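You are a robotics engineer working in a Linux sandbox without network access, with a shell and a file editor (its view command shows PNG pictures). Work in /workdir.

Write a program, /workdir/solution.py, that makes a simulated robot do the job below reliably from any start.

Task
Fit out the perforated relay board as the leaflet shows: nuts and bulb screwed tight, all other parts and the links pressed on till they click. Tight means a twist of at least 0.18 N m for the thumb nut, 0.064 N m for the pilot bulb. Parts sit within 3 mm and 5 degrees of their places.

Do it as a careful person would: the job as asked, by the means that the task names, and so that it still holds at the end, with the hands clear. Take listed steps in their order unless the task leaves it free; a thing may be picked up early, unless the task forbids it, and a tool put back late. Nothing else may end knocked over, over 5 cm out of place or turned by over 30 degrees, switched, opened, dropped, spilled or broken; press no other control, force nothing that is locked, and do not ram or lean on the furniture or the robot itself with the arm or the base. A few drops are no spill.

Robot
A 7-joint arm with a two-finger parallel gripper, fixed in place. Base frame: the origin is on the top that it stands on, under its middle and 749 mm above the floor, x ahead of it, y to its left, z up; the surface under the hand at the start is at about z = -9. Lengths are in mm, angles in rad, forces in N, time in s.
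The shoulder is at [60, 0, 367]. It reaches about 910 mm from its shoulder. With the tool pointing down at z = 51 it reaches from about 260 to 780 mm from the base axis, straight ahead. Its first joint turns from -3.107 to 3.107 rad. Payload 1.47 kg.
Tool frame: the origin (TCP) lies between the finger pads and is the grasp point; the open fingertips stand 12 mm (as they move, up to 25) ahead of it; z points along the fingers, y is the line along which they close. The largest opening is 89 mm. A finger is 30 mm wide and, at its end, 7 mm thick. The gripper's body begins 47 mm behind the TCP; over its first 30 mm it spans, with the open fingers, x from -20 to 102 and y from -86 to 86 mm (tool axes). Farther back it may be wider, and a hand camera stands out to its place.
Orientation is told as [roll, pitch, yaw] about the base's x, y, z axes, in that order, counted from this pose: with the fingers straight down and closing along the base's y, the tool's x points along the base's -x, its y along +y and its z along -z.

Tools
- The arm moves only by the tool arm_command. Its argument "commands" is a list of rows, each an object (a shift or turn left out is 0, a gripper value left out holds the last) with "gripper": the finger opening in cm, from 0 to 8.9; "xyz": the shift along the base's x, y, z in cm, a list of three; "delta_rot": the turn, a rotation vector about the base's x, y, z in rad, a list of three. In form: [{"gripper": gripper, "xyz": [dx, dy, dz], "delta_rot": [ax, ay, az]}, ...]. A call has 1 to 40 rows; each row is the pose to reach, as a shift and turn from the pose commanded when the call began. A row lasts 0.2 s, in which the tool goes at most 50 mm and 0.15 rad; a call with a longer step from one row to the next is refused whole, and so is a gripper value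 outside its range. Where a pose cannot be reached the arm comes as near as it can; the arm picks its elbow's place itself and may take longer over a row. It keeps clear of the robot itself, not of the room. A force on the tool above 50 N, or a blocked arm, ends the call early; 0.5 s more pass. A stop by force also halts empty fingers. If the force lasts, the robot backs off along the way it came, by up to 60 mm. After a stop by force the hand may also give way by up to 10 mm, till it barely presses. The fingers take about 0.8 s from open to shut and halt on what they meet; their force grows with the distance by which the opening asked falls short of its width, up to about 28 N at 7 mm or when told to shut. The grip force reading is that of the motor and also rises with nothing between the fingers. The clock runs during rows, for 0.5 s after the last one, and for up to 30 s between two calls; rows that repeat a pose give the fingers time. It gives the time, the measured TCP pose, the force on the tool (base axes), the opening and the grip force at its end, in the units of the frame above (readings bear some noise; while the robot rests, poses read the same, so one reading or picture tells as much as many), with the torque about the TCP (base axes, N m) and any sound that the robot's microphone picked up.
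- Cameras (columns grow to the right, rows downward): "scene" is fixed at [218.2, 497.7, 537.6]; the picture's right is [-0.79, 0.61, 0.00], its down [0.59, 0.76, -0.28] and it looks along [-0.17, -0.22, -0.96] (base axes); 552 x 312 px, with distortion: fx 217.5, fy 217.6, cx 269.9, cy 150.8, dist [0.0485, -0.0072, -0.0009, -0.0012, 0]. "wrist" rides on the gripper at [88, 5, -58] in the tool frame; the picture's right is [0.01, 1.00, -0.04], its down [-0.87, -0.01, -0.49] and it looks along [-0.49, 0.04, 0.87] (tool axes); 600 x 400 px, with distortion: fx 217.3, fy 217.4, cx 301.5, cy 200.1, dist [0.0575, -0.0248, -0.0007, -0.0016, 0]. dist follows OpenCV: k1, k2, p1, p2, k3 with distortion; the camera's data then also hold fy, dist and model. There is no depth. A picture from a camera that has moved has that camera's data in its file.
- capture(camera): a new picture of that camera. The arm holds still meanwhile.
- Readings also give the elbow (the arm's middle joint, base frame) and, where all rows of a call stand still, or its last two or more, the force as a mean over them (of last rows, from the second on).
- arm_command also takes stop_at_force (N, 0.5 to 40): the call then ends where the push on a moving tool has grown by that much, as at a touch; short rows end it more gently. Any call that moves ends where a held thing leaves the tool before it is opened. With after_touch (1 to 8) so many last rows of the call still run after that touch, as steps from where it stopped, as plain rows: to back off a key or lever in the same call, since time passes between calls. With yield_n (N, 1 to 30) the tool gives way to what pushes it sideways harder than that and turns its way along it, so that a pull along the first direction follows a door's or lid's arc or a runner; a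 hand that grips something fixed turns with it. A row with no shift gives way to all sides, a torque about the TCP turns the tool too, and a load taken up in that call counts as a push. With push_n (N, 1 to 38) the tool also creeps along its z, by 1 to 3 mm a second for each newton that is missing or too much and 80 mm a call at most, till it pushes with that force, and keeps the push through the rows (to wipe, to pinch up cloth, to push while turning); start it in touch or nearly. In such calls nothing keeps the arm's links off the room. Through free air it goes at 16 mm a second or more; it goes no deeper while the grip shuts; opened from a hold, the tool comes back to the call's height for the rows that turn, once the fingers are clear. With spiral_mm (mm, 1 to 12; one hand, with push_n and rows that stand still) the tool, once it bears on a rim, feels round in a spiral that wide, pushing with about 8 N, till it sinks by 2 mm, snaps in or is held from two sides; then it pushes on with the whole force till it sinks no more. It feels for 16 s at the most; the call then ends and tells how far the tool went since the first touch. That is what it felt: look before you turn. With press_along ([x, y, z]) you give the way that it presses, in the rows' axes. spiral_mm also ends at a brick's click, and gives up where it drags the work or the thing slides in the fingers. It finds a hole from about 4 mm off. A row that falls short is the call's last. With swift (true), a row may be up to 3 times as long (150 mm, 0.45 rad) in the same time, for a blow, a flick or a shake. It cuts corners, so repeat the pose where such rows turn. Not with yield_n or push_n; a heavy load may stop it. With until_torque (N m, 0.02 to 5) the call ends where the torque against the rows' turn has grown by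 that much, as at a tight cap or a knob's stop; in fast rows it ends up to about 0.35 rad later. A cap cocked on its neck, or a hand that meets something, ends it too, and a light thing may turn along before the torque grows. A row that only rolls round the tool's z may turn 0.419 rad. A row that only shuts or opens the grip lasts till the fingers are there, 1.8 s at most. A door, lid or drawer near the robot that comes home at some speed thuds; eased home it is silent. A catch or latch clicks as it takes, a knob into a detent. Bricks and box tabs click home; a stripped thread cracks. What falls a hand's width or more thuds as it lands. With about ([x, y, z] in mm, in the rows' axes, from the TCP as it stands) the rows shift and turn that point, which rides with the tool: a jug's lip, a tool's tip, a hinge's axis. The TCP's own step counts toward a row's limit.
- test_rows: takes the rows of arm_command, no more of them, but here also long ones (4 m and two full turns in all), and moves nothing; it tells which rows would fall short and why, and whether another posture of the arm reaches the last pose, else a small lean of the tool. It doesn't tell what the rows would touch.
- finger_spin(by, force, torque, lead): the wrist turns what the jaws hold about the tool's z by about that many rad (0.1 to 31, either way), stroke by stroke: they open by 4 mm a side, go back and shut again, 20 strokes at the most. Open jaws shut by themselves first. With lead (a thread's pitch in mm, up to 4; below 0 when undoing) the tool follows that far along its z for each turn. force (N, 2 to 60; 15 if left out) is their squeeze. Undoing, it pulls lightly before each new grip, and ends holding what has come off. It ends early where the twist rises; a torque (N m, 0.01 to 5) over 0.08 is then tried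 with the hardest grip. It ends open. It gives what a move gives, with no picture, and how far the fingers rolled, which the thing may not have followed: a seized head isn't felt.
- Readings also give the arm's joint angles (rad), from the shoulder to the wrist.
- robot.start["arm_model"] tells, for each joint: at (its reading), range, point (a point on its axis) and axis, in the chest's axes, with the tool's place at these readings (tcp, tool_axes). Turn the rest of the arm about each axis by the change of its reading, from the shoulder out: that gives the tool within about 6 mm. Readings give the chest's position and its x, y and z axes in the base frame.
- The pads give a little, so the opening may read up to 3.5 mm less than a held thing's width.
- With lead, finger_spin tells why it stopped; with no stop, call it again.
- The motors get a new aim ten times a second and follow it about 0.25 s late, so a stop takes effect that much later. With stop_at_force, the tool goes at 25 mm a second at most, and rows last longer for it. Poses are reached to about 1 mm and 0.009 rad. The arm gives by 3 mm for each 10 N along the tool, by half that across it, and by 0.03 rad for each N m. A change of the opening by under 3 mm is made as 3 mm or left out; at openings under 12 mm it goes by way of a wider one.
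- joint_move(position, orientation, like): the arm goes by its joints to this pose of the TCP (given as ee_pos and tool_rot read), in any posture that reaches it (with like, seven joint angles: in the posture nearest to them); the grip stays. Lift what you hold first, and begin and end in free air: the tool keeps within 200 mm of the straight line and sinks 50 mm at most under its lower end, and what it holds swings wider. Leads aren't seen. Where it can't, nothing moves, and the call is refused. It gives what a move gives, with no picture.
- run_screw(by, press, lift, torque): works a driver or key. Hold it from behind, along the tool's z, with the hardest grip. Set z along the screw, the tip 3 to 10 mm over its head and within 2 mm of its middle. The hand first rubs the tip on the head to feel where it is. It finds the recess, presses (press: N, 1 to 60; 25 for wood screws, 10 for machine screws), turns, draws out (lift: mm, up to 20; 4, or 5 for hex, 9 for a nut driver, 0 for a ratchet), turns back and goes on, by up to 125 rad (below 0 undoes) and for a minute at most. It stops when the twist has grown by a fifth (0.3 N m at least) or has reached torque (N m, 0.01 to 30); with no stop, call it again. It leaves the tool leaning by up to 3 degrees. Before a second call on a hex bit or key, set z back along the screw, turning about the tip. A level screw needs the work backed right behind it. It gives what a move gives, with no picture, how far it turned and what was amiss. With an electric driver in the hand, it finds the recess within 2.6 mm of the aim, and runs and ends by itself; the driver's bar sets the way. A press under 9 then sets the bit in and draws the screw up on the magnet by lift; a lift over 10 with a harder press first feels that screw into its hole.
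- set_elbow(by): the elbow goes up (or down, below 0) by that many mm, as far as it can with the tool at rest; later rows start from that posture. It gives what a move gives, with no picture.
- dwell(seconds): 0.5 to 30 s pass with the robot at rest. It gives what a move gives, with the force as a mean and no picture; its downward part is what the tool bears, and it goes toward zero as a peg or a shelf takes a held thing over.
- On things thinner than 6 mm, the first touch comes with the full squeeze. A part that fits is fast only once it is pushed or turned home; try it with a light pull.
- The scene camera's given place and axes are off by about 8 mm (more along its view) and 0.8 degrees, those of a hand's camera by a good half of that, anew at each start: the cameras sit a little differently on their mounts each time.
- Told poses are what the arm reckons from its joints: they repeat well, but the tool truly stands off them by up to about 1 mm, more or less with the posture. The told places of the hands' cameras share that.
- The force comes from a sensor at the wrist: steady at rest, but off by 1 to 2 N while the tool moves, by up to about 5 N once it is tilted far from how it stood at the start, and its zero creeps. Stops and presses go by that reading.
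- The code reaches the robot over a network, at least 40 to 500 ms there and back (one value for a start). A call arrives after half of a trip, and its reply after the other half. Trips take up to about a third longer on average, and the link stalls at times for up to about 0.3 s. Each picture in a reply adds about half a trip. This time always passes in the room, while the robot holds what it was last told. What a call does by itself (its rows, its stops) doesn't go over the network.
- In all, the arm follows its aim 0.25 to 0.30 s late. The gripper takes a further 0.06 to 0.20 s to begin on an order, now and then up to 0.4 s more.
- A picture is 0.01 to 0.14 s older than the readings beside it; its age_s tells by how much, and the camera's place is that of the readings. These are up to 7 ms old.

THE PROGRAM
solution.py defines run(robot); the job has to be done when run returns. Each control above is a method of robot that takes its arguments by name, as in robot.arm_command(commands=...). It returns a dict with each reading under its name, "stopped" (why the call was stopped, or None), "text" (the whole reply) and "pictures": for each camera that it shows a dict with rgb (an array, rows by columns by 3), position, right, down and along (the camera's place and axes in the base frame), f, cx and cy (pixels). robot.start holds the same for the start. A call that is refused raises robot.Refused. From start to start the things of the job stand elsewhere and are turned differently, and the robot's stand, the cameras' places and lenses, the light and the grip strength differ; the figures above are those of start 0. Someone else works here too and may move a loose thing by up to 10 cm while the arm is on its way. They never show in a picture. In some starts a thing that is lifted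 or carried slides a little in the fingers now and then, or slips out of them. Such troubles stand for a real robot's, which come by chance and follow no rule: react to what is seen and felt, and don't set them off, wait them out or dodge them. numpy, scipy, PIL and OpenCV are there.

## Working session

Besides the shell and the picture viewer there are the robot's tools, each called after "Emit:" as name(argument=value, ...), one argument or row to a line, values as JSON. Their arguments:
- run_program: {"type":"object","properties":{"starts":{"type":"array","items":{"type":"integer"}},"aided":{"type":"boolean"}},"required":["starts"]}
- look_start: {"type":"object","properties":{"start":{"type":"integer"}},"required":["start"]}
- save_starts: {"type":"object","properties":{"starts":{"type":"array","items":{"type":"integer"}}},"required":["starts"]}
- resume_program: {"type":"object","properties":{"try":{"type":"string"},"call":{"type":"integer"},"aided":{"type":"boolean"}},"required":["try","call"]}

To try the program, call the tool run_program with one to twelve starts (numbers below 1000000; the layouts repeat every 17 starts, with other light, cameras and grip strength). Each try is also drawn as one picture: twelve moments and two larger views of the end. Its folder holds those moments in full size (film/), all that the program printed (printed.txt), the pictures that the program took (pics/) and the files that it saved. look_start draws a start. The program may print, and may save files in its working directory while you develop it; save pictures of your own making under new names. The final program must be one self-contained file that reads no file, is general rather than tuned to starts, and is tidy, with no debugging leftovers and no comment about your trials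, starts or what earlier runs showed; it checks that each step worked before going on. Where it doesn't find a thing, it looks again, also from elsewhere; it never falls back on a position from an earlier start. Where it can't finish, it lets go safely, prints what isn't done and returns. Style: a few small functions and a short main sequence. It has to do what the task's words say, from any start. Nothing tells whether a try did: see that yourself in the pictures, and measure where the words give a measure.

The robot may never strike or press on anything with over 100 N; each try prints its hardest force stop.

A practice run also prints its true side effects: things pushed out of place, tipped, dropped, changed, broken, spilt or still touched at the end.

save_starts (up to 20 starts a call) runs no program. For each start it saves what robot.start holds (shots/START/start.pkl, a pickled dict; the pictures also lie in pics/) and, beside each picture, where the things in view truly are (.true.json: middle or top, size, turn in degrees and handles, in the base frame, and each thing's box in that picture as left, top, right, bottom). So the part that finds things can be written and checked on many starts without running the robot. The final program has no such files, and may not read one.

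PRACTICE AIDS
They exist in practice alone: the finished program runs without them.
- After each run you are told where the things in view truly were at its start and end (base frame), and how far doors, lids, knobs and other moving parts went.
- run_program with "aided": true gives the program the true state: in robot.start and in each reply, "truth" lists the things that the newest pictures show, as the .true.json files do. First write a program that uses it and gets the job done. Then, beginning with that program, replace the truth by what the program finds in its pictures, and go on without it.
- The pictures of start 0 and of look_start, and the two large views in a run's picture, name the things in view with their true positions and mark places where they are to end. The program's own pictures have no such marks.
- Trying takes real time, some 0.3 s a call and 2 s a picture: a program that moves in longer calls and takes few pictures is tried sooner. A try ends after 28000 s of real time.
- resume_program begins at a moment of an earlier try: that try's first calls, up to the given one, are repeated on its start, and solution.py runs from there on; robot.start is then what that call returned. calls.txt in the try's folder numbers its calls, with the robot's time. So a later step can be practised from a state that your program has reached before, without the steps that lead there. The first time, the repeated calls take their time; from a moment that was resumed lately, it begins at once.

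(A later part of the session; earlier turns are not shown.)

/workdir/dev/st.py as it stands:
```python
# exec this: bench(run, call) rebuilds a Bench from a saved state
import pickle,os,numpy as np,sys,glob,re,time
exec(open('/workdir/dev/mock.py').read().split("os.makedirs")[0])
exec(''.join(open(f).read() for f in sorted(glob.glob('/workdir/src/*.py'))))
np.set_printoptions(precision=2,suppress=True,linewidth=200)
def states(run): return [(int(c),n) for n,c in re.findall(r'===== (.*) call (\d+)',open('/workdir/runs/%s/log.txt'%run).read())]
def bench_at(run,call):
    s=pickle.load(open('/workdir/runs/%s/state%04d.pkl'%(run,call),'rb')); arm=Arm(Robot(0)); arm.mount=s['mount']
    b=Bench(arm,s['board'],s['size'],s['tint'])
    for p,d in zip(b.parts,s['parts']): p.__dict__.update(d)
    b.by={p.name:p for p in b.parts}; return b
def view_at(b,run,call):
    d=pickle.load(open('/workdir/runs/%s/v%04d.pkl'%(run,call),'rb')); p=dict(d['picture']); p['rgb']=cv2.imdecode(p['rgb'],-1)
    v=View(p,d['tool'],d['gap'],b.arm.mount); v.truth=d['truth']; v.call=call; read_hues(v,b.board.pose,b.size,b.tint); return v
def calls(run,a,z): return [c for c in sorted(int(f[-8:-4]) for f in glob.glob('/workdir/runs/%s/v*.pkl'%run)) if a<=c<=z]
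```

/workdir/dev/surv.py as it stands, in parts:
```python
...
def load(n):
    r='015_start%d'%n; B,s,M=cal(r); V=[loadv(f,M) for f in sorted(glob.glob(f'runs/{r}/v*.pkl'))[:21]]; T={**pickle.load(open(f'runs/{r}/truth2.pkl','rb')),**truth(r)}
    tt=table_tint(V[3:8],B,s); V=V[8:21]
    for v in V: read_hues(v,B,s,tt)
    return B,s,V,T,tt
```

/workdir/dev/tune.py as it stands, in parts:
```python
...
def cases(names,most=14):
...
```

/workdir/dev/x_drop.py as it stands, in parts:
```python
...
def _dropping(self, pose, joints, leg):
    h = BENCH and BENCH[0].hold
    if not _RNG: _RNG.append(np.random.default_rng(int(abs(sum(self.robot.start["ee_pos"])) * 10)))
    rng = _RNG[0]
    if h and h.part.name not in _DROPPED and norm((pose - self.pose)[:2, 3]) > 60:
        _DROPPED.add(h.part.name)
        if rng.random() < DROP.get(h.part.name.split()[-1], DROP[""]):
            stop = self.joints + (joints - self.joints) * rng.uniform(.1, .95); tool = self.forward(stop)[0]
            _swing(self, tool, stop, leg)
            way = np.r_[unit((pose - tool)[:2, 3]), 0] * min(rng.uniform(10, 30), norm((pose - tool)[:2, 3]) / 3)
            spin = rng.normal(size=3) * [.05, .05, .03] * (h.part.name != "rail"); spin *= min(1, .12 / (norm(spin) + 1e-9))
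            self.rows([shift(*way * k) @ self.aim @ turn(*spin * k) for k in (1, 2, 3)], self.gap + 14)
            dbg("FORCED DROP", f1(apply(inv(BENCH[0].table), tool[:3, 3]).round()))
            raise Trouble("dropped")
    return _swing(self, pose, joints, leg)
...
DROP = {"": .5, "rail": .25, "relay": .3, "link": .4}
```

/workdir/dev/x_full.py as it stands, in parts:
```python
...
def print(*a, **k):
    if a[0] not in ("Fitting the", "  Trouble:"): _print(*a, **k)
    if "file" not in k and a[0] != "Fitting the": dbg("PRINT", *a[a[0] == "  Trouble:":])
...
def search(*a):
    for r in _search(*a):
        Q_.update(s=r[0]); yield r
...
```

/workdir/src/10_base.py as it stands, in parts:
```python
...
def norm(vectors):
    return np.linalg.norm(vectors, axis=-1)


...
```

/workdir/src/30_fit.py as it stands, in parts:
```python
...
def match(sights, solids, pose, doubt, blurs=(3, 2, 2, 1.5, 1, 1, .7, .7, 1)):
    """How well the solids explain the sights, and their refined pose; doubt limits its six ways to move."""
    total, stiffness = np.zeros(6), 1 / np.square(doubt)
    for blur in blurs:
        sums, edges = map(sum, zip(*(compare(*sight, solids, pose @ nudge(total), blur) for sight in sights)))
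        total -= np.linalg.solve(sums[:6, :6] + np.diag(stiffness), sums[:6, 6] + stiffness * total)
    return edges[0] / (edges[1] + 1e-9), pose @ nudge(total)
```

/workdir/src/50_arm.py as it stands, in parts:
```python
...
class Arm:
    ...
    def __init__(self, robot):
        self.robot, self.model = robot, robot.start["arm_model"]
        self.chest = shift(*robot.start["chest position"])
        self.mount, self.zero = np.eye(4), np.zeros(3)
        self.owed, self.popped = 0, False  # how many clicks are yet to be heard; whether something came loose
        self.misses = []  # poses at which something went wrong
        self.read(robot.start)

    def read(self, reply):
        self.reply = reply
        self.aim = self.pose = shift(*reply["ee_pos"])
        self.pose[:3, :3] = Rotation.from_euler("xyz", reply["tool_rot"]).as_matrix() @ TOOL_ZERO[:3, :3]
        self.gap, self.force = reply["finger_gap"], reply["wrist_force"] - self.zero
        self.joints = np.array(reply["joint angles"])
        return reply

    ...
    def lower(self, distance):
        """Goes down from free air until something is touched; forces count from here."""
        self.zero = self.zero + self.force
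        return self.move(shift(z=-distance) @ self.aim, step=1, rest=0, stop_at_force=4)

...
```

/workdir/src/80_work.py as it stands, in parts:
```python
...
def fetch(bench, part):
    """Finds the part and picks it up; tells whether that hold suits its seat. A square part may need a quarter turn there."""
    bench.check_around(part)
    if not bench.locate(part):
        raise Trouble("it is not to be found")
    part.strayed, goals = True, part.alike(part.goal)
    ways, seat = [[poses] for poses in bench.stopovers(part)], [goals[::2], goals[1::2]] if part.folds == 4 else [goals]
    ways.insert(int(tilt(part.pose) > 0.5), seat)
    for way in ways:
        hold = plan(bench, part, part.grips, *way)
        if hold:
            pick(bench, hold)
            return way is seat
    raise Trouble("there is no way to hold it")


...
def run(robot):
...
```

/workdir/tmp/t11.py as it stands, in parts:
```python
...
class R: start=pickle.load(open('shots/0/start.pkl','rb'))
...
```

Emit:
run_program(
  starts=[68,69,70,71,72,74,75,76,78,81,83,84],
  aided=true,
)

```text
start 68: the program ran to its end; ended at 9519 s after 3756 calls; force stops 0; side effects: none; picture: runs/022_start68/film.png
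truly, at the start (base frame, mm): mounting rail middle [355.0, 71.0, 10.0], turned 31.0 degrees; thumb nut middle [190.0, -78.0, 1.0], turned -41.0 degrees; thumb nut middle [321.0, -63.0, 1.0], turned -89.0 degrees; grey overload relay middle [151.0, 584.0, 35.0], turned 131.0 degrees; blue terminal link middle [-32.0, 507.0, 19.0], turned -59.0 degrees; red terminal link middle [8.0, 440.0, 19.0], turned -59.0 degrees; blue overload relay middle [207.0, 536.0, 35.0], turned 108.0 degrees; white dial cover middle [77.0, 656.0, -3.0], turned -45.0 degrees; yellow terminal link middle [-12.0, 474.0, 19.0], turned -59.0 degrees; green terminal link middle [29.0, 407.0, 19.0], turned -59.0 degrees; grey terminal block middle [353.0, 13.0, 14.0], turned -40.0 degrees; blue terminal block middle [426.0, -126.0, 14.0], turned -46.0 degrees; green terminal block middle [409.0, -53.0, 14.0], turned -56.0 degrees; safety breaker middle [106.0, 432.0, 9.0], turned -50.0 degrees; surface switch middle [67.0, 490.0, 3.0], turned -60.0 degrees; fuse base middle [20.0, 570.0, 2.0], turned -49.0 degrees
truly, at the end (base frame, mm): mounting rail middle [268.0, 269.0, 15.0], turned -59.0 degrees; thumb nut middle [455.0, 244.0, 4.0], turned -162.0 degrees; thumb nut middle [340.0, 151.0, 19.0], turned 85.0 degrees; grey overload relay middle [230.0, 348.0, 53.0], turned -59.0 degrees; red dial cover middle [3.0, 496.0, -1.0], turned -60.0 degrees; red terminal link middle [45.0, 446.0, -7.0], turned -146.0 degrees; blue overload relay middle [267.0, 286.0, 53.0], turned -58.0 degrees; yellow terminal link middle [256.0, 279.0, 102.0], turned -56.0 degrees; green terminal link middle [244.0, 262.0, 62.0], turned -58.0 degrees; grey terminal block middle [289.0, 234.0, 32.0], turned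 -58.0 degrees; blue terminal block middle [306.0, 208.0, 32.0], turned -57.0 degrees; green terminal block middle [322.0, 181.0, 32.0], turned -58.0 degrees; safety breaker middle [383.0, -164.0, 8.0], turned -161.0 degrees; surface switch middle [155.0, 506.0, 3.0], turned 124.0 degrees; fuse base middle [104.0, 313.0, 19.0], turned -59.0 degrees; fuse carrier middle [104.0, 313.0, 38.0], turned -58.0 degrees
Not done: left nut, red cover, white cover, red link, breaker, switch

start 69: the program ran to its end; ended at 6954 s after 2910 calls; force stops 0; side effects: rb link green was dropped, not set down; picture: runs/022_start69/film.png
truly, at the start (base frame, mm): mounting rail middle [484.0, 52.0, 14.0], turned 64.0 degrees; thumb nut middle [349.0, -111.0, 8.0], turned 5.0 degrees; thumb nut middle [495.0, -118.0, 8.0], turned -62.0 degrees; grey overload relay middle [199.0, 419.0, 43.0], turned -38.0 degrees; red dial cover middle [206.0, 506.0, 4.0], turned -70.0 degrees; blue terminal link middle [-33.0, 344.0, 27.0], turned -39.0 degrees; red terminal link middle [29.0, 294.0, 27.0], turned -39.0 degrees; blue overload relay middle [128.0, 486.0, 43.0], turned -50.0 degrees; white dial cover middle [117.0, 549.0, 4.0], turned -26.0 degrees; yellow terminal link middle [-2.0, 319.0, 27.0], turned -39.0 degrees; green terminal link middle [61.0, 269.0, 27.0], turned -39.0 degrees; grey terminal block middle [540.0, 29.0, 22.0], turned -26.0 degrees; blue terminal block middle [578.0, 23.0, 22.0], turned -20.0 degrees; green terminal block middle [625.0, -93.0, 22.0], turned -21.0 degrees; safety breaker middle [148.0, 310.0, 17.0], turned -41.0 degrees; surface switch middle [72.0, 388.0, 10.0], turned -57.0 degrees
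truly, at the end (base frame, mm): mounting rail middle [332.0, 225.0, 22.0], turned -39.0 degrees; thumb nut middle [221.0, 314.0, 26.0], turned 5.0 degrees; thumb nut middle [444.0, 137.0, 26.0], turned -110.0 degrees; grey overload relay middle [268.0, 287.0, 61.0], turned -38.0 degrees; blue terminal link middle [259.0, 276.0, 112.0], turned -37.0 degrees; red terminal link middle [241.0, 266.0, 70.0], turned -38.0 degrees; blue overload relay middle [326.0, 241.0, 61.0], turned -39.0 degrees; white dial cover middle [318.0, 253.0, 107.0], turned -69.0 degrees; yellow terminal link middle [318.0, 231.0, 112.0], turned -38.0 degrees; grey terminal block middle [365.0, 199.0, 40.0], turned -39.0 degrees; blue terminal block middle [530.0, 208.0, 6.0], turned -32.0 degrees; green terminal block middle [415.0, 160.0, 40.0], turned -38.0 degrees; safety breaker middle [220.0, 162.0, 34.0], turned -39.0 degrees; surface switch middle [128.0, 326.0, 10.0], turned -67.0 degrees; fuse base middle [161.0, 428.0, 9.0], turned -58.0 degrees; fuse carrier middle [647.0, 3.0, 23.0], turned -39.0 degrees
Not done: blue block, red cover, green link, fuse base, switch, fuse carrier

start 70: the program ran to its end; ended at 4613 s after 1865 calls; force stops 1, the hardest at 70 N; side effects: none; picture: runs/022_start70/film.png
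truly, at the start (base frame, mm): mounting rail middle [345.0, -314.0, 10.0], turned -6.0 degrees; thumb nut middle [198.0, -375.0, 0.0], turned -61.0 degrees; thumb nut middle [353.0, 254.0, 0.0], turned -70.0 degrees; grey overload relay middle [457.0, 219.0, 34.0], turned 89.0 degrees; red dial cover middle [377.0, 309.0, -4.0], turned -88.0 degrees; blue terminal link middle [214.0, 220.0, 19.0], turned -88.0 degrees; red terminal link middle [216.0, 181.0, 19.0], turned -88.0 degrees; blue overload relay middle [443.0, 131.0, 34.0], turned 99.0 degrees; yellow terminal link middle [213.0, 259.0, 19.0], turned -88.0 degrees; green terminal link middle [217.0, 142.0, 19.0], turned -88.0 degrees; grey terminal block middle [297.0, -388.0, 14.0], turned -55.0 degrees; blue terminal block middle [297.0, -510.0, 14.0], turned -48.0 degrees; green terminal block middle [339.0, -418.0, 14.0], turned -79.0 degrees; safety breaker middle [434.0, -396.0, 9.0], turned 4.0 degrees; surface switch middle [290.0, 204.0, 2.0], turned -79.0 degrees; fuse base middle [274.0, 302.0, 1.0], turned -97.0 degrees
truly, at the end (base frame, mm): mounting rail middle [346.0, -362.0, 2.0], turned -1.0 degrees; thumb nut middle [198.0, -375.0, 0.0], turned -61.0 degrees; thumb nut middle [353.0, 254.0, 0.0], turned -70.0 degrees; grey overload relay middle [457.0, 219.0, 34.0], turned 89.0 degrees; red dial cover middle [377.0, 309.0, -4.0], turned -88.0 degrees; blue terminal link middle [214.0, 220.0, 19.0], turned -88.0 degrees; red terminal link middle [216.0, 181.0, 19.0], turned -88.0 degrees; blue overload relay middle [443.0, 131.0, 34.0], turned 99.0 degrees; white dial cover middle [78.0, -405.0, -4.0], turned -126.0 degrees; yellow terminal link middle [213.0, 259.0, 19.0],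 turned -88.0 degrees; green terminal link middle [217.0, 142.0, 19.0], turned -88.0 degrees; grey terminal block middle [297.0, -395.0, 14.0], turned -68.0 degrees; green terminal block middle [339.0, -418.0, 14.0], turned -79.0 degrees; safety breaker middle [239.0, -52.0, 25.0], turned -88.0 degrees; surface switch middle [242.0, -130.0, 18.0], turned -88.0 degrees; fuse base middle [237.0, 22.0, 18.0], turned -88.0 degrees
Not done: rail, left nut, right nut, grey relay, blue relay, grey block, blue block, green block, red cover, white cover, blue link, yellow link, red link, green link, fuse carrier

start 71: the program ran to its end; ended at 4326 s after 2048 calls; force stops 1, the hardest at 61 N; side effects: rb cover was dropped, not set down; picture: runs/022_start71/film.png
truly, at the start (base frame, mm): mounting rail middle [330.0, 91.0, 7.0], turned 36.0 degrees; thumb nut middle [273.0, -41.0, 1.0], turned -22.0 degrees; thumb nut middle [310.0, -85.0, 1.0], turned -73.0 degrees; grey overload relay middle [221.0, 589.0, 34.0], turned -66.0 degrees; red dial cover middle [129.0, 688.0, -3.0], turned -31.0 degrees; blue terminal link middle [-23.0, 524.0, 19.0], turned -60.0 degrees; red terminal link middle [15.0, 459.0, 19.0], turned -60.0 degrees; blue overload relay middle [221.0, 487.0, 34.0], turned -43.0 degrees; white dial cover middle [24.0, 520.0, -3.0], turned -53.0 degrees; yellow terminal link middle [-4.0, 492.0, 19.0], turned -60.0 degrees; green terminal link middle [34.0, 427.0, 19.0], turned -60.0 degrees; grey terminal block middle [364.0, 47.0, 14.0], turned -42.0 degrees; blue terminal block middle [435.0, -79.0, 14.0], turned 124.0 degrees; green terminal block middle [414.0, -34.0, 14.0], turned 94.0 degrees; safety breaker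 middle [128.0, 419.0, 9.0], turned -66.0 degrees; surface switch middle [70.0, 478.0, 3.0], turned -72.0 degrees
truly, at the end (base frame, mm): mounting rail middle [270.0, 281.0, 14.0], turned -60.0 degrees; thumb nut middle [336.0, 166.0, 18.0], turned -8.0 degrees; thumb nut middle [202.0, 397.0, 18.0], turned 18.0 degrees; grey overload relay middle [235.0, 357.0, 51.0], turned -60.0 degrees; red terminal link middle [203.0, 348.0, 60.0], turned -60.0 degrees; blue overload relay middle [270.0, 297.0, 51.0], turned -59.0 degrees; yellow terminal link middle [259.0, 291.0, 98.0], turned -59.0 degrees; green terminal link middle [246.0, 274.0, 59.0], turned -59.0 degrees; grey terminal block middle [290.0, 247.0, 31.0], turned 120.0 degrees; blue terminal block middle [406.0, -137.0, 14.0], turned 114.0 degrees; green terminal block middle [320.0, 196.0, 31.0], turned 121.0 degrees; safety breaker middle [149.0, 264.0, 25.0], turned -60.0 degrees; surface switch middle [187.0, 199.0, 19.0], turned -60.0 degrees; fuse base middle [113.0, 326.0, 18.0], turned 120.0 degrees; fuse carrier middle [113.0, 326.0, 32.0], turned -59.0 degrees; batten lampholder middle [226.0, 131.0, 24.0], turned -61.0 degrees
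Not done: blue block, white cover

start 72: the program ran to its end; ended at 5452 s after 2588 calls; force stops 0; side effects: rb block green was dropped, not set down; picture: runs/022_start72/film.png
truly, at the start (base frame, mm): mounting rail middle [375.0, -249.0, 17.0], turned 10.0 degrees; thumb nut middle [189.0, -226.0, 7.0], turned -76.0 degrees; thumb nut middle [154.0, -341.0, 7.0], turned -135.0 degrees; grey overload relay middle [353.0, 180.0, 41.0], turned -85.0 degrees; blue overload relay middle [387.0, 284.0, 41.0], turned -101.0 degrees; grey terminal block middle [342.0, -370.0, 20.0], turned 99.0 degrees; blue terminal block middle [330.0, -331.0, 20.0], turned 111.0 degrees; green terminal block middle [423.0, -448.0, 20.0], turned -118.0 degrees; safety breaker middle [253.0, 176.0, 15.0], turned -73.0 degrees; surface switch middle [439.0, -319.0, 9.0], turned -2.0 degrees; fuse base middle [190.0, 356.0, 8.0], turned -104.0 degrees; fuse carrier middle [456.0, -407.0, 21.0], turned -80.0 degrees; batten lampholder middle [262.0, 270.0, 14.0], turned -83.0 degrees; pilot bulb middle [510.0, -398.0, 32.0], turned -80.0 degrees; relay board leaflet middle [592.0, 65.0, 135.0], turned -81.0 degrees
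truly, at the end (base frame, mm): 
Not done: green block, red cover, yellow link, fuse base, fuse carrier

start 74: the program ran to its end; ended at 4910 s after 2246 calls; force stops 0; side effects: none; picture: runs/022_start74/film.png
truly, at the start (base frame, mm): mounting rail middle [283.0, -459.0, 14.0], turned -19.0 degrees; thumb nut middle [88.0, -408.0, 4.0], turned -118.0 degrees; thumb nut middle [134.0, -573.0, 4.0], turned -100.0 degrees; grey overload relay middle [444.0, 42.0, 37.0], turned 98.0 degrees; red dial cover middle [359.0, 142.0, 1.0], turned -117.0 degrees; blue overload relay middle [420.0, -54.0, 37.0], turned 107.0 degrees; white dial cover middle [489.0, 105.0, 1.0], turned -116.0 degrees; grey terminal block middle [100.0, -496.0, 17.0], turned -101.0 degrees; blue terminal block middle [254.0, -518.0, 17.0], turned -133.0 degrees; green terminal block middle [187.0, -658.0, 17.0], turned -142.0 degrees; safety breaker middle [287.0, -31.0, 12.0], turned -86.0 degrees; surface switch middle [354.0, 66.0, 6.0], turned -103.0 degrees; fuse base middle [193.0, -582.0, 5.0], turned 172.0 degrees; batten lampholder middle [314.0, 147.0, 11.0], turned -103.0 degrees; relay board leaflet middle [571.0, -212.0, 134.0], turned -99.0 degrees
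truly, at the end (base frame, mm): mounting rail middle [325.0, -244.0, 17.0], turned -97.0 degrees; thumb nut middle [310.0, -374.0, 21.0], turned 13.0 degrees; grey overload relay middle [343.0, -164.0, 53.0], turned -97.0 degrees; red dial cover middle [96.0, -469.0, 1.0], turned 138.0 degrees; blue terminal link middle [330.0, -162.0, 100.0], turned -95.0 degrees; blue overload relay middle [335.0, -231.0, 53.0], turned -97.0 degrees; white dial cover middle [340.0, -219.0, 95.0], turned -136.0 degrees; yellow terminal link middle [322.0, -230.0, 100.0], turned 83.0 degrees; green terminal link middle [303.0, -235.0, 62.0], turned 83.0 degrees; grey terminal block middle [321.0, -283.0, 33.0], turned -96.0 degrees; blue terminal block middle [317.0, -312.0, 33.0], turned 84.0 degrees; green terminal block middle [314.0, -340.0, 33.0], turned -96.0 degrees; safety breaker middle [221.0, -186.0, 28.0], turned -97.0 degrees; fuse carrier middle [229.0, -117.0, 36.0], turned 83.0 degrees; batten lampholder middle [203.0, -337.0, 26.0], turned 83.0 degrees; pilot bulb middle [203.0, -337.0, 52.0], turned -131.0 degrees
Not done: red cover, red link, switch

start 75: the program ran to its end; ended at 7615 s after 3096 calls; force stops 0; side effects: none; picture: runs/022_start75/film.png
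truly, at the start (base frame, mm): mounting rail middle [142.0, -378.0, 14.0], turned -39.0 degrees; thumb nut middle [-1.0, -411.0, 4.0], turned -148.0 degrees; grey overload relay middle [491.0, -34.0, 38.0], turned 48.0 degrees; red dial cover middle [552.0, 31.0, 1.0], turned -101.0 degrees; blue terminal link middle [417.0, 135.0, 23.0], turned -129.0 degrees; red terminal link middle [369.0, 75.0, 23.0], turned -129.0 degrees; blue overload relay middle [463.0, -105.0, 38.0], turned 51.0 degrees; white dial cover middle [521.0, 143.0, 1.0], turned -174.0 degrees; yellow terminal link middle [393.0, 105.0, 23.0], turned -129.0 degrees; green terminal link middle [346.0, 46.0, 23.0], turned -129.0 degrees; grey terminal block middle [93.0, -402.0, 18.0], turned -148.0 degrees; blue terminal block middle [65.0, -453.0, 18.0], turned -105.0 degrees; green terminal block middle [-85.0, -463.0, 18.0], turned -110.0 degrees; safety breaker middle [408.0, 22.0, 13.0], turned -105.0 degrees; surface switch middle [348.0, -15.0, 6.0], turned -120.0 degrees; fuse base middle [473.0, 75.0, 6.0], turned -131.0 degrees
truly, at the end (base frame, mm): mounting rail middle [297.0, -226.0, 18.0], turned -129.0 degrees; thumb nut middle [381.0, -121.0, 22.0], turned -168.0 degrees; thumb nut middle [213.0, -332.0, 22.0], turned 73.0 degrees; grey overload relay middle [356.0, -166.0, 55.0], turned -128.0 degrees; red dial cover middle [470.0, -69.0, 1.0], turned 77.0 degrees; blue terminal link middle [346.0, -158.0, 103.0], turned -128.0 degrees; red terminal link middle [336.0, -140.0, 64.0], turned -128.0 degrees; blue overload relay middle [312.0, -220.0, 55.0], turned -128.0 degrees; yellow terminal link middle [387.0, -69.0, -3.0], turned 39.0 degrees; green terminal link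 middle [282.0, -207.0, 64.0], turned -129.0 degrees; grey terminal block middle [316.0, -281.0, 22.0], turned -39.0 degrees; blue terminal block middle [254.0, -281.0, 35.0], turned -128.0 degrees; green terminal block middle [235.0, -304.0, 35.0], turned 52.0 degrees; safety breaker middle [237.0, -120.0, 29.0], turned -129.0 degrees; surface switch middle [189.0, -179.0, 22.0], turned -129.0 degrees; fuse base middle [282.0, -63.0, 22.0], turned -129.0 degrees
Not done: grey block, red cover, white cover, yellow link, fuse carrier

start 76: the program ran to its end; ended at 5454 s after 2375 calls; force stops 0; side effects: none; picture: runs/022_start76/film.png
truly, at the start (base frame, mm): mounting rail middle [407.0, -326.0, 11.0], turned 25.0 degrees; thumb nut middle [286.0, -467.0, 2.0], turned -58.0 degrees; grey overload relay middle [398.0, 207.0, 36.0], turned 118.0 degrees; blue overload relay middle [420.0, 136.0, 36.0], turned 103.0 degrees; white dial cover middle [500.0, 268.0, -2.0], turned -76.0 degrees; grey terminal block middle [464.0, -364.0, 15.0], turned -81.0 degrees; blue terminal block middle [437.0, -439.0, 15.0], turned 94.0 degrees; green terminal block middle [393.0, -404.0, 15.0], turned 94.0 degrees; safety breaker middle [308.0, 118.0, 10.0], turned -68.0 degrees; surface switch middle [305.0, 243.0, 4.0], turned -103.0 degrees; fuse base middle [256.0, 314.0, 3.0], turned -58.0 degrees; fuse carrier middle [523.0, -463.0, 16.0], turned -76.0 degrees; batten lampholder middle [559.0, -354.0, 9.0], turned -69.0 degrees; pilot bulb middle [576.0, -450.0, 27.0], turned -76.0 degrees; relay board leaflet middle [611.0, -1.0, 122.0], turned -78.0 degrees
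truly, at the end (base frame, mm): mounting rail middle [404.0, -97.0, 16.0], turned -76.0 degrees; thumb nut middle [370.0, 36.0, 19.0], turned 160.0 degrees; thumb nut middle [437.0, -229.0, 19.0], turned 144.0 degrees; grey overload relay middle [390.0, -13.0, 53.0], turned -76.0 degrees; red dial cover middle [391.0, 1.0, 97.0], turned -83.0 degrees; blue terminal link middle [377.0, -16.0, 101.0], turned -75.0 degrees; red terminal link middle [357.0, -13.0, 62.0], turned -75.0 degrees; blue overload relay middle [408.0, -81.0, 53.0], turned -76.0 degrees; white dial cover middle [409.0, -67.0, 96.0], turned -87.0 degrees; yellow terminal link middle [395.0, -84.0, 101.0], turned -76.0 degrees; grey terminal block middle [414.0, -136.0, 32.0], turned -75.0 degrees; blue terminal block middle [422.0, -165.0, 32.0], turned 105.0 degrees; green terminal block middle [376.0, -367.0, 2.0], turned -79.0 degrees; safety breaker middle [280.0, -80.0, 27.0], turned -76.0 degrees; surface switch middle [299.0, -154.0, 20.0], turned -76.0 degrees; fuse base middle [258.0, 53.0, 9.0], turned 106.0 degrees
Not done: green block, green link, fuse base, bulb, fuse carrier

start 78: the program ran to its end; ended at 5716 s after 2222 calls; force stops 0; side effects: none; picture: runs/022_start78/film.png
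truly, at the start (base frame, mm): mounting rail middle [345.0, -512.0, 17.0], turned 4.0 degrees; thumb nut middle [462.0, 74.0, 7.0], turned -46.0 degrees; thumb nut middle [242.0, -616.0, 7.0], turned -128.0 degrees; grey overload relay middle [452.0, -92.0, 42.0], turned -92.0 degrees; red dial cover middle [107.0, -461.0, 4.0], turned -96.0 degrees; blue terminal link middle [237.0, 52.0, 27.0], turned -89.0 degrees; red terminal link middle [239.0, -28.0, 27.0], turned -89.0 degrees; blue overload relay middle [459.0, 15.0, 42.0], turned -106.0 degrees; white dial cover middle [414.0, 88.0, 4.0], turned -74.0 degrees; yellow terminal link middle [238.0, 12.0, 27.0], turned -89.0 degrees; green terminal link middle [240.0, -68.0, 27.0], turned -89.0 degrees; grey terminal block middle [303.0, -686.0, 21.0], turned -82.0 degrees; blue terminal block middle [376.0, -570.0, 21.0], turned -48.0 degrees; green terminal block middle [297.0, -614.0, 21.0], turned -87.0 degrees; safety breaker middle [337.0, -91.0, 16.0], turned -86.0 degrees; surface switch middle [347.0, 5.0, 9.0], turned -97.0 degrees
truly, at the end (base frame, mm): 
Not done: left nut, grey relay, blue block, red cover, white cover, blue link, red link

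start 81: the program ran to its end; ended at 5549 s after 2464 calls; force stops 5, the hardest at 172 N; side effects: rb fuse base was dropped, not set down; picture: runs/022_start81/film.png
truly, at the start (base frame, mm): mounting rail middle [269.0, -365.0, 12.0], turned -11.0 degrees; grey overload relay middle [423.0, 73.0, 37.0], turned -108.0 degrees; red dial cover middle [329.0, 290.0, -1.0], turned -100.0 degrees; blue terminal link middle [273.0, 217.0, 21.0], turned -101.0 degrees; red terminal link middle [258.0, 141.0, 21.0], turned -101.0 degrees; blue overload relay middle [476.0, 130.0, 37.0], turned -108.0 degrees; yellow terminal link middle [265.0, 179.0, 21.0], turned -101.0 degrees; green terminal link middle [251.0, 103.0, 21.0], turned -101.0 degrees; grey terminal block middle [237.0, -417.0, 16.0], turned -106.0 degrees; blue terminal block middle [278.0, -483.0, 16.0], turned -100.0 degrees; green terminal block middle [196.0, -543.0, 16.0], turned -121.0 degrees; safety breaker middle [312.0, 61.0, 11.0], turned -82.0 degrees; surface switch middle [348.0, 116.0, 5.0], turned -96.0 degrees; fuse base middle [381.0, 247.0, 4.0], turned -116.0 degrees; fuse carrier middle [289.0, -542.0, 17.0], turned -101.0 degrees; batten lampholder middle [378.0, -450.0, 10.0], turned -88.0 degrees
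truly, at the end (base frame, mm): mounting rail middle [336.0, -159.0, 16.0], turned -101.0 degrees; thumb nut middle [311.0, -294.0, 20.0], turned 62.0 degrees; grey overload relay middle [360.0, -77.0, 54.0], turned -101.0 degrees; red dial cover middle [366.0, -64.0, 98.0], turned -165.0 degrees; blue terminal link middle [347.0, -74.0, 102.0], turned -100.0 degrees; red terminal link middle [308.0, -24.0, 20.0], turned -94.0 degrees; blue overload relay middle [347.0, -147.0, 54.0], turned -100.0 degrees; white dial cover middle [353.0, -134.0, 98.0], turned 106.0 degrees; yellow terminal link middle [334.0, -144.0, 102.0], turned -100.0 degrees; green terminal link middle [101.0, -428.0, -5.0], turned 140.0 degrees; grey terminal block middle [329.0, -199.0, 33.0], turned -100.0 degrees; blue terminal block middle [323.0, -229.0, 33.0], turned -100.0 degrees; green terminal block middle [318.0, -259.0, 33.0], turned -100.0 degrees; safety breaker middle [231.0, -92.0, 27.0], turned -100.0 degrees; surface switch middle [224.0, -181.0, 22.0], turned -97.0 degrees; fuse base middle [260.0, 44.0, 14.0], turned -11.0 degrees
Not done: red link, green link, fuse base, switch, fuse carrier

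start 83: the program ran to its end; ended at 6751 s after 2916 calls; force stops 0; side effects: none; picture: runs/022_start83/film.png
truly, at the start (base frame, mm): mounting rail middle [325.0, 31.0, 13.0], turned -8.0 degrees; thumb nut middle [189.0, 3.0, 3.0], turned -129.0 degrees; thumb nut middle [336.0, -68.0, 3.0], turned -115.0 degrees; grey overload relay middle [463.0, 454.0, 36.0], turned -79.0 degrees; red dial cover middle [334.0, 546.0, -1.0], turned -124.0 degrees; blue overload relay middle [480.0, 540.0, 36.0], turned -96.0 degrees; white dial cover middle [554.0, 554.0, -1.0], turned -103.0 degrees; blue terminal block middle [292.0, -96.0, 16.0], turned -97.0 degrees; green terminal block middle [290.0, -40.0, 16.0], turned -117.0 degrees; safety breaker middle [347.0, 435.0, 11.0], turned -112.0 degrees; surface switch middle [380.0, 500.0, 5.0], turned -106.0 degrees; fuse base middle [370.0, 639.0, 4.0], turned -107.0 degrees; fuse carrier middle [355.0, -145.0, 17.0], turned -98.0 degrees; batten lampholder middle [516.0, -42.0, 10.0], turned -85.0 degrees; pilot bulb middle [409.0, -152.0, 28.0], turned -98.0 degrees; relay board leaflet middle [608.0, 283.0, 124.0], turned -94.0 degrees
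truly, at the end (base frame, mm): mounting rail middle [379.0, 240.0, 17.0], turned -98.0 degrees; thumb nut middle [279.0, 17.0, 6.0], turned -63.0 degrees; thumb nut middle [158.0, 411.0, 3.0], turned -88.0 degrees; grey overload relay middle [398.0, 322.0, 53.0], turned -97.0 degrees; blue overload relay middle [389.0, 253.0, 53.0], turned -97.0 degrees; green terminal link middle [356.0, 249.0, 62.0], turned 83.0 degrees; grey terminal block middle [374.0, 201.0, 33.0], turned 83.0 degrees; blue terminal block middle [370.0, 171.0, 33.0], turned -97.0 degrees; green terminal block middle [366.0, 141.0, 33.0], turned -97.0 degrees; safety breaker middle [273.0, 301.0, 27.0], turned -97.0 degrees; surface switch middle [263.0, 225.0, 21.0], turned -97.0 degrees; fuse base middle [282.0, 372.0, 20.0], turned -98.0 degrees; fuse carrier middle [282.0, 372.0, 35.0], turned -98.0 degrees; batten lampholder middle [253.0, 146.0, 26.0], turned 83.0 degrees; pilot bulb middle [253.0, 146.0, 52.0], turned -48.0 degrees; relay board leaflet middle [608.0, 283.0, 124.0], turned -94.0 degrees
Not done: left nut, right nut

start 84: the program ran to its end; ended at 12062 s after 4290 calls; force stops 1, the hardest at 61 N; side effects: rb nut on the floor; rb link yellow was dropped, not set down; picture: runs/022_start84/film.png
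truly, at the start (base frame, mm): mounting rail middle [306.0, -441.0, 9.0], turned -7.0 degrees; thumb nut middle [97.0, -395.0, 0.0], turned -134.0 degrees; thumb nut middle [300.0, -617.0, 0.0], turned -115.0 degrees; grey overload relay middle [434.0, -21.0, 35.0], turned -93.0 degrees; red dial cover middle [414.0, 181.0, -4.0], turned -71.0 degrees; blue overload relay middle [469.0, 95.0, 35.0], turned -66.0 degrees; white dial cover middle [532.0, 81.0, -4.0], turned -104.0 degrees; grey terminal block middle [301.0, -503.0, 14.0], turned -115.0 degrees; blue terminal block middle [236.0, -613.0, 14.0], turned -64.0 degrees; green terminal block middle [302.0, -561.0, 14.0], turned -111.0 degrees; safety breaker middle [469.0, -532.0, 9.0], turned 23.0 degrees; surface switch middle [326.0, 92.0, 2.0], turned -115.0 degrees; fuse base middle [320.0, 166.0, 1.0], turned -104.0 degrees; fuse carrier middle [370.0, -612.0, 15.0], turned -92.0 degrees; batten lampholder middle [339.0, -15.0, 7.0], turned -75.0 degrees; pilot bulb middle [427.0, -614.0, 26.0], turned -92.0 degrees
truly, at the end (base frame, mm): mounting rail middle [363.0, -226.0, 14.0], turned -92.0 degrees; grey overload relay middle [479.0, -79.0, 14.0], turned -118.0 degrees; red dial cover middle [414.0, 181.0, -4.0], turned -71.0 degrees; blue terminal link middle [240.0, 99.0, 19.0], turned 88.0 degrees; red terminal link middle [238.0, 59.0, 19.0], turned -92.0 degrees; blue overload relay middle [372.0, -211.0, 53.0], turned -92.0 degrees; white dial cover middle [376.0, -198.0, 98.0], turned -108.0 degrees; green terminal link middle [338.0, -219.0, 62.0], turned -92.0 degrees; grey terminal block middle [573.0, -470.0, 0.0], turned -96.0 degrees; blue terminal block middle [360.0,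 -300.0, 32.0], turned -92.0 degrees; green terminal block middle [359.0, -331.0, 32.0], turned -92.0 degrees; safety breaker middle [296.0, -442.0, 12.0], turned 86.0 degrees; surface switch middle [241.0, -253.0, 19.0], turned -92.0 degrees; fuse base middle [247.0, -97.0, 18.0], turned -92.0 degrees; fuse carrier middle [464.0, -190.0, 1.0], turned 59.0 degrees; batten lampholder middle [238.0, -337.0, 24.0], turned -92.0 degrees
Not done: right nut, grey relay, grey block, red cover, blue link, yellow link, red link, breaker, fuse carrier
```

```bash
cd /workdir; cat > dev/drops.py <<'EOF'
import re,sys,glob,collections
tot=collections.Counter()
for d in sorted(glob.glob('/workdir/runs/%s_start*'%sys.argv[1])):
    L=[l[5:].strip() for l in open(d+'/log.txt') if l.startswith('   #')]
    left=[l for l in L if 'Not done' in l]; left=left[0].split(': ')[1].split(', ') if left else []
    parts=collections.OrderedDict(); cur=None
    for l in L:
        m=re.match(r'===== (.*) call',l)
        if m: cur=parts.setdefault(m[1],[])
        elif cur is not None: cur.append(l)
    out=[];ok=[]
    for n,ls in parts.items():
        drop=any('DROP' in l or 'slipped' in l for l in ls); tr=[re.sub(r'PRINT (it is |it has |it does |there is |the arm did )?','',l)[:14] for l in ls if l.startswith('PRINT') and 'dropped' not in l and 'Not done' not in l and 'All parts' not in l]
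        tot[n.split()[-1],drop,n not in left]+=1
        if n in left or tr: out.append('%s%s%s %s'%('!' if n in left else '',n,'' if drop else '(ND)',','.join('%s*%d'%x for x in collections.Counter(tr).items())))
        elif drop: ok.append(n.split()[-1])
    print(d.split('start')[1],'ok:',' '.join(ok),'|',' | '.join(out))
print({k:(tot[k,True,True],tot[k,True,False]) for k in dict.fromkeys(k[0] for k in tot)})
EOF
python3 dev/drops.py 022
```

```text
68 ok: nut relay block link bulb | !left nut slipped out of*1,not in the fin*7 | grey relay(ND) not go on*1 | green block(ND) not get there *2 | !red cover not in the fin*1,not go on*4,slipped out of*1,no way to hold*1 | !white cover not in the fin*4,not get there *3 | !red link no way to hold*2,something is i*3,not in the fin*2 | !breaker something is i*6 | !switch  | fuse carrier no way to hold*1,not go on*1
69 ok: nut nut lampholder bulb | blue relay something is i*1 | !blue block no way to hold*7 | !red cover no way to hold*7 | !green link no way to hold*7 | !fuse base no way to hold*4,not go on*1 | breaker(ND) no way to hold*5 | !switch not go on*7
70 ok: breaker lampholder bulb | !rail slipped out of*1,not to be foun*7 | !fuse carrier not get there *7
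71 ok: cover bulb carrier | !blue block not get there *5 | !white cover no way to hold*7 | fuse base something is i*1 | breaker not get there *1,not go on*1
72 ok: nut nut relay block link link breaker switch | blue block slipped out of*1 | !green block no way to hold*7 | !red cover not in the fin*1,something is i*1,not go on*5 | !yellow link no way to hold*3,not in the fin*4 | !fuse base no way to hold*3,moved*2,no place to lo*2
74 ok: nut block breaker lampholder | blue relay moved*1 | green block slipped out of*1 | !red cover no way to hold*4,slipped out of*1,moved*1 | !red link no way to hold*7 | !switch no way to hold*7 | fuse carrier no free way*1,no way to hold*1
75 ok: nut relay block block | !grey block not in the fin*6,not to be foun*1 | !red cover not get there *7 | !white cover no way to hold*6,not in the fin*1 | !yellow link no way to hold*7 | red link no way to hold*1,not in the fin*1 | !fuse carrier no way to hold*7
76 ok: nut nut link | !green block no way to hold*7 | !green link no way to hold*7 | !fuse base moved*7 | !bulb something is i*7
78 ok: rail block base switch | !left nut not in the fin*3,no way to hold*4 | !grey relay something is i*7 | blue relay moved*1,slipped out of*1 | !blue block no way to hold*7 | !white cover not go on*5,not fast*2 | breaker(ND) something is i*1
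81 ok: rail relay block breaker bulb | white cover not in the fin*2 | !red link not in the fin*7 | !green link no way to hold*6 | !fuse base no way to hold*7 | !switch not seen in it*2,not go on*3,not in the fin*2
83 ok: block block block link link breaker bulb | !left nut no way to hold*7 | !right nut not get there *5 | grey relay not to be foun*5 | white cover not in the fin*1
84 ok: block base bulb | rail not get there *1 | left nut no way to hold*1 | !right nut no way to hold*7 | !grey relay not to be foun*7 | !grey block not in the fin*3,not get there *1,not to be foun*3 | !yellow link no way to hold*7 | !breaker slipped out of*1,no way to hold*6 | !fuse carrier no way to hold*7
{'rail': (3, 1), 'nut': (10, 5), 'relay': (8, 2), 'block': (13, 7), 'cover': (3, 9), 'link': (7, 9), 'base': (3, 4), 'breaker': (6, 2), 'switch': (2, 4), 'lampholder': (3, 0), 'bulb': (7, 1), 'carrier': (3, 3)}
```

```bash
cd /workdir; cat > dev/part.py <<'EOF'
import re,sys
def show(run,name,n=600,after=True):
    L=[l[5:].strip() for l in open('/workdir/runs/%s/log.txt'%run) if l.startswith('   #')]; on=False; out=[]
    for l in L:
        m=re.match(r'===== (.*) call (\d+)',l)
        if m: on=m[1]==name; l='@'+m[2]
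        if not on or re.match('shows .* True|REFUSED|PRINT dropped',l): continue
        l=re.sub(r'^plan [a-z ]*[a-z] (w\d|None)',r'\1',l); l=re.sub(r'^refine ([a-z ]*) (s.* terr (\([^)]*\)|-)) .*',r'R \2',l)
        out.append(l.replace('PRINT ','!').replace('lean ','').replace('-0.0','0').replace('.0 ',' ').replace('.0)',')').replace('FORCED ',''))
    s=';'.join(out)
    if after and 'DROP' in s: s=s[s.index('DROP'):]
    print(run[-2:],name+':',s[:n])
if __name__=='__main__':
    for a in sys.argv[3:]:
        st,name=a.split(':'); show(sys.argv[1]+'_start'+st,name,abs(int(sys.argv[2])),int(sys.argv[2])>0)
EOF
python3 dev/part.py 022 230 "68:red link" "68:fuse carrier" "69:blue block" "69:red cover" "69:green link" "69:fuse base" "69:breaker" "71:white cover" "72:green block" "72:yellow link" "72:fuse base" "74:red cover" "74:red link" "74:switch" "75:white cover" "75:yellow link" "75:fuse carrier" "76:green block" "76:green link" "78:blue block" "81:green link" "81:fuse base" "83:left nut" "84:right nut" "84:yellow link" "84:breaker" "84:fuse carrier" | sed 's/there is no way to hold it/NOWAY/g; s/None[ 0-9s]*/N/g' | sed -E 's/(NOWAY).*/\1/'
```

```text
68 red link: DROP (-222 -39 172);seated grey relay q0.50 off (-0.5 1.5 0.1) terr (-0.5 1.1 0.8 0.3 1);@2254;X q0.38 t90 (0 9 6.9 -89.2 90);X q0.50 t80 (29.5 11.7 -1.7 -82.4 90);N;N;N;N;!NOWAY
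68 fuse carrier: DROP (-40 42 189);seated fuse base q0.32 off (-0.1 0.5 1) terr (-0.7 -0.1 0.8 -0.5 0);@3464;shows red cover False q-0.16 d0.6 -;X q0.31 t1 -;X q0.64 t79 (-156 -151.9 -1.4 0 90);X q0.24 t37 (39.7 -104.8 1.7 52.5 90);X q0.33 t47 (-3
69 blue block: DROP (256 68 110);@517;X q0.67 t90 (0.3 -0.7 0.2 -72.2 90);N;N;N;N;N;!NOWAY
69 red cover: DROP (-132 103 150);seated grey relay q0.45 off (-0.4 0.9 0.6) terr (0.2 -0.3 0.3 0.3 1);@712;X q0.38 t171 (-394.7 273.7 -102.4 0 90);X q0.61 t100 (-365.2 253 -18.4 0 90);N;N;N;N;!NOWAY
69 green link: DROP (-43 19 197);seated blue relay q0.47 off (-0.3 0.7 0.3) terr (0.4 -0.1 0.3 0.2 1);@1227;X q0.47 t90 (-7.8 3.9 6 72.6 116);N;N;N;N;!NOWAY
69 fuse base: DROP (-222 32 218);@1466;shows breaker False q-0.17 d1 (1.4 -3.2 0 1.5 0);R s0.66 q0.07 d2.9 terr (-1.2 -0.6 -0.3 6.3 0);X q0.17 t0 (0.5 -1.2 -0.6 1.2 0);X q0.08 t0 (0.5 -0.9 -0.3 2.5 0);X q0.18 t98 (-27.1 -32.6 -4.7 37.1 0);X q0.
69 breaker: @1992;X q0.18 t90 (-138.7 -83.3 -15.3 131.4 0);X q0.29 t82 (-197.2 -84.8 -13.9 50.1 0);X q0.27 t96 (-24.6 -4.2 -7.8 -158.8 0);X q0.33 t12 (-232 -59.3 -15.1 -94 0);N;N;N;!NOWAY
71 white cover: DROP (-120 61 162);seated blue relay q0.56 off (-0.1 0.9 0.2) terr (0.6 0.9 0.3 0.6 0);@722;X q0.63 t90 (1.1 0.8 0.2 0 91);N;N;N;N;!NOWAY
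72 green block: DROP (242 81 112);@830;X q0.59 t90 (-0.6 0.5 -0.1 6.5 88);N;N;N;N;N;!NOWAY
72 yellow link: DROP (-39 51 194);seated blue relay q0.41 off (-0.8 0.5 0.1) terr (-0.2 0.4 0.3 -0.3 0);@1594;X q0.24 t90 (0.1 14.9 75.1 5.1 89);X q0.27 t8 (-30.6 -1.2 -14.2 -77.2 89);X q0.50 t90 (0 4.6 79.4 -63 89);N;N;N;N;!there is 
72 fuse base: DROP (-205 -80 113);@2124;X q0.30 t84 (-9.5 -2.9 14.9 -44.2 129);X q0.22 t23 (20.6 -0.1 0.4 -88.2 129);X q0.30 t160 -;X q0.24 t90 (-28.2 -20.8 -5.1 -66.1 129);N;N;N;N;N;!NOWAY
74 red cover: DROP (-204 87 126);seated grey relay q0.50 off (-0.1 0.4 0) terr (0.2 1 0 0 0);@850;X q0.64 t90 (0.6 -0.5 0.5 0 90);N;N;N;N;!NOWAY
74 red link: DROP (-138 33 194);seated grey relay q0.51 off (0.1 0.7 -0.1) terr (0.2 0.9 0.1 -0.3 0);@1237;X q0.30 t90 (9.3 4 8 -83.3 90);X q0.46 t90 (7.9 -17.5 8.2 -59.6 90);N;N;N;N;!NOWAY
74 switch: DROP (-69 18 171);@1692;X q0.71 t0 (-0.1 0.5 -3 0.9 180);N;N;!NOWAY
75 white cover: DROP (-45 72 150);seated blue relay q0.43 off (0.2 0.3 0.1) terr (0 0.1 0.3 0.3 0);@1494;X q0.32 t0 (-19.2 -66.8 1.2 0 0);X q0.54 t88 (-73.1 -18.1 2.4 0 0);N;N;N;N;!NOWAY
75 yellow link: DROP (-257 -20 194);seated blue relay q0.42 off (0.2 0.3 0.2) terr (0 0.1 0.3 0.3 0);@1940;X q0.86 t90 (0.2 0.8 -0.8 -0.1 90);N;N;N;N;!NOWAY
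75 fuse carrier: DROP (64 113 191);seated fuse base q0.57 off (0.3 0.3 0.3) terr -;@2634;shows grey block False q0.08 d1.2 (9.8 11.2 -5.6 44.5 96);X q0.15 t87 (-1.7 -1.8 0.4 81.1 96);X q0.23 t87 (5.7 -8.3 -11 -59.9 96);X q0.10 t0 (-2.1 42.4 -11.9 
76 green block: DROP (276 -20 107);@584;X q0.58 t90 (-0.7 0.2 0.4 12.6 92);N;N;N;N;N;!NOWAY
76 green link: DROP (-195 5 198);seated blue relay q0.38 off (0 0.5 0) terr (-0.3 -0.1 0 -0.1 0);@1189;X q0.14 t90 -;X q0.36 t90 (-324.3 12.1 -54.2 -32.3 90);X q0.45 t90 -;X q0.15 t0 -;N;N;N;N;!NOWAY
78 blue block: DROP (96 58 146);@864;X q0.72 t90 (-0.3 -0.2 -0.2 -5.2 90);N;N;N;N;N;!NOWAY
81 green link: DROP (-26 22 196);seated blue relay q0.50 off (-0.4 0.4 0.3) terr (0.5 1.3 0.3 0.1 0);@1337;X q0.41 t90 (0.5 0 0.3 0.8 90);X q0.47 t90 (17.6 -69.1 -72.5 -35.8 90);N;N;N;N;!NOWAY
81 fuse base: DROP (-167 -43 186);@1600;X q0.52 t16 (-0.6 -0.1 1.1 -0.5 22);N;N;N;!NOWAY
83 left nut: DROP (151 38 159);@132;X q0.56 t87 (-0.6 0.5 0.7 0 90);N;N;N;N;N;!NOWAY
84 right nut: DROP (367 22 143);EVENT thud 388;@389;shows breaker False q-0.13 d0.9 (74.5 50.2 -0.5 1.6 0);X q0.72 t0 (0.8 -0.3 0.3 -0.1 0);X q0.30 t14 (-313.5 150.2 23.5 0 0);X q0.39 t90 (-321.9 51.3 13.5 0 0);X q0.47 t85 (-321.1 101.9 17.3 0 
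84 yellow link: DROP (-168 67 190);seated blue relay q0.41 off (-0.2 0.6 -0.4) terr (-0.2 -0.1 -0.1 0.2 0);@2641;X q0.76 t90 (0.9 -0.2 0.2 -0.2 90);N;N;N;N;!NOWAY
84 breaker: DROP (210 145 167);@3093;X q0.06 t90 (201.2 233.4 -18.6 -114.5 166);X q0.12 t86 (282.2 216.1 -35.7 -5.7 166);X q0.11 t90 (265.7 219.9 -32.9 83.4 166);X q0.06 t98 (191.4 211.1 -10.1 -174.6 166);NOTFOUND breaker;X q0.75 t166 (0.7 -1
84 fuse carrier: DROP (76 87 209);seated fuse base q0.43 off (0.2 0.1 0.3) terr (-0.3 -0.7 -0.3 -0.2 0);@3640;X q0.67 t90 (0.9 -0.5 0.4 8 90);N;N;N;N;N;N;N;!NOWAY
```

```bash
cd /workdir && cat > dev/cases.py <<'EOF'
# exec after st.py: cases(run) = the first seek after each drop, with its views
NM={'rail':'mounting rail','left nut':'thumb nut','right nut':'thumb nut','breaker':'safety breaker','switch':'surface switch','lampholder':'batten lampholder','bulb':'pilot bulb'}
def tn(n): return NM.get(n) or n.replace('relay','overload relay').replace('block','terminal block').replace('link','terminal link').replace('cover','dial cover')
def marks(run): return [(int(c),w,n.strip()) for c,w,n in (l.split(' ',2) for l in open('/workdir/runs/%s/marks.txt'%run))]
def drops(run):
    out=[];n=0
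    for l in open('/workdir/runs/%s/log.txt'%run):
        if l[0].isdigit(): n=int(l.split()[0])
        m=re.search(r'===== (.*) call',l)
        if m: name=m[1]
        if 'FORCED DROP' in l or 'PRINT it has slipped' in l: out.append((n,name))
    return out
def truths(run,a,z,name):
    for c in calls(run,a,z):
        d=pickle.load(open('/workdir/runs/%s/v%04d.pkl'%(run,c),'rb'))
        for t in d['truth'] or []:
            if t['name']==tn(name): yield c,t,np.array(d['picture']['position'])
def case(run,drop,name):
    "state call of the seek, its views, the last call before the part was touched again, the truth"
    ms=[m for m in marks(run) if m[0]>=drop]
    k=next((i for i,m in enumerate(ms) if m[1]=='seek4' and m[2]==name),None)
    if k is None: return None
    c=ms[k][0]; end=10**6; n=0
    for l in open('/workdir/runs/%s/log.txt'%run):
        if l[0].isdigit(): n=int(l.split()[0])
        if n>c and ('stop_at_force' in l or '=====' in l and name not in l): end=n; break
    b=bench_at(run,c); ts=list(truths(run,c-12,end,name))
    if 'nut' in name:
        other=[p for p in b.parts if 'nut' in p.name and p.name!=name][0]; ts=[t for t in ts if norm(t[1]['centre'][:2]-other.pose[:2,3])>12]
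    return dict(run=run,name=name,drop=drop,call=c,far=calls(run,0,c)[-4:],end=end,truth=ts[0][1] if ts else None,near=sorted((round(norm(p-t['centre'])),c) for c,t,p in ts))
EOF
cat > tmp/v7.py <<'EOF'
exec(open('/workdir/dev/st.py').read()); exec(open('/workdir/dev/cases.py').read())
C=[]
for d in sorted(glob.glob('/workdir/runs/022_*')):
    run=d.split('/')[-1]
    C+=[c for n,name in drops(run) if (c:=case(run,n,name))]
pickle.dump(C,open('tmp/cases022.pkl','wb'))
import collections; R=collections.defaultdict(list)
for c in C:
    b=bench_at(c['run'],c['call']); t=c['truth']; p=b.by[c['name']]
    R[c['name'].split()[-1]].append(c['run'][-2:]+':'+('d%.0f t%d z%.0f'%(norm(t['centre'][:2]-p.pose[:2,3]),t['tilt'],t['foot_top_z'][0]-b.table[2,3]) if t else '?'))
for k,v in R.items(): print(k,'; '.join(v))
EOF
python3 tmp/v7.py
```

```text
nut 68:d268 t90 z-3; 68:d140 t90 z-3; 69:d2 t0 z18; 69:d11 t90 z-6; 72:d1 t180 z16; 72:d2 t49 z-8; 74:d5 t49 z-8; 75:d10 t180 z-0; 76:d18 t180 z16; 76:d5 t49 z-9; 78:d174 t49 z74; 83:d7 t90 z-3; 83:d9 t180 z0; 84:d306 t49 z-9; 84:d2002 t90 z-746
relay 68:d46 t82 z16; 69:d52 t8 z13; 72:d58 t8 z16; 74:d37 t77 z-14; 75:d34 t143 z2; 78:d64 t90 z-1; 78:d7 t0 z-1; 81:d54 t77 z-16; 83:d22 t90 z-4; 84:d37 t153 z-9
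block 68:d234 t90 z-1; 69:d24 t90 z-1; 71:d23 t96 z-2; 72:d147 t169 z-1; 72:d24 t90 z3; 72:d22 t88 z-0; 74:d21 t90 z16; 74:d23 t90 z0; 74:d21 t90 z0; 75:d76 t96 z14; 75:d21 t90 z-0; 75:d47 t90 z-0; 76:d22 t92 z-1; 78:d23 t90 z-1; 78:d23 t90 z16; 81:d25 t90 z-1; 83:d24 t63 z0; 83:d22 t90 z0; 83:d22 t90 z16; 84:d311 t88 z-1; 84:d1 t0 z-1
cover 68:d1 t180 z-1; 68:d268 t90 z-3; 68:d144 t180 z-1; 69:d478 t90 z-4; 71:d1 t0 z0; 71:d8 t91 z15; 72:d271 t180 z-0; 74:d4 t90 z-2; 74:d2 t180 z0; 75:d67 t0 z18; 78:d2 t180 z-1; 81:d1 t90 z-4; 83:d4 t90 z-3
link 68:d21 t90 z-1; 68:d23 t90 z-1; 69:d26 t116 z16; 72:d18 t90 z-0; 72:d22 t89 z98; 72:d18 t90 z-0; 74:d23 t90 z0; 75:d18 t90 z-0; 75:d265 t90 z-0; 76:d19 t90 z0; 76:d329 t90 z0; 81:d19 t90 z16; 81:d20 t90 z16; 83:d19 t90 z0; 83:d25 t90 z0; 84:d21 t90 z18
breaker 68:d12 t166 z7; 70:d0 t0 z16; 71:d15 t90 z16; 72:d1 t0 z-0; 74:d3 t0 z16; 81:d8 t90 z-1; 83:d11 t90 z0; 84:d318 t166 z-10; 84:d96 t0 z2
switch 68:d2 t0 z-1; 69:d1 t180 z-1; 72:?; 74:d6 t180 z16; 78:?; 81:d2 t180 z-1
bulb 68:d31 t90 z-5; 69:?; 70:?; 71:?; 76:d29 t90 z-6; 81:d26 t72 z-11; 83:d31 t102 z-8; 84:d31 t90 z-7
carrier 68:d92 t90 z-1; 70:d14 t90 z16; 71:?; 74:d303 t90 z0; 75:?; 84:d13 t90 z-1
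base 69:?; 71:d10 t127 z-6; 72:d5 t129 z-6; 76:d7 t51 z0; 78:?; 81:d5 t22 z-1; 84:d0 t180 z-1
lampholder 69:?; 70:?; 74:d15 t119 z-9
rail 70:d1 t122 z-4; 78:d14 t0 z16; 81:d2 t2 z13; 84:d0 t0 z16
```

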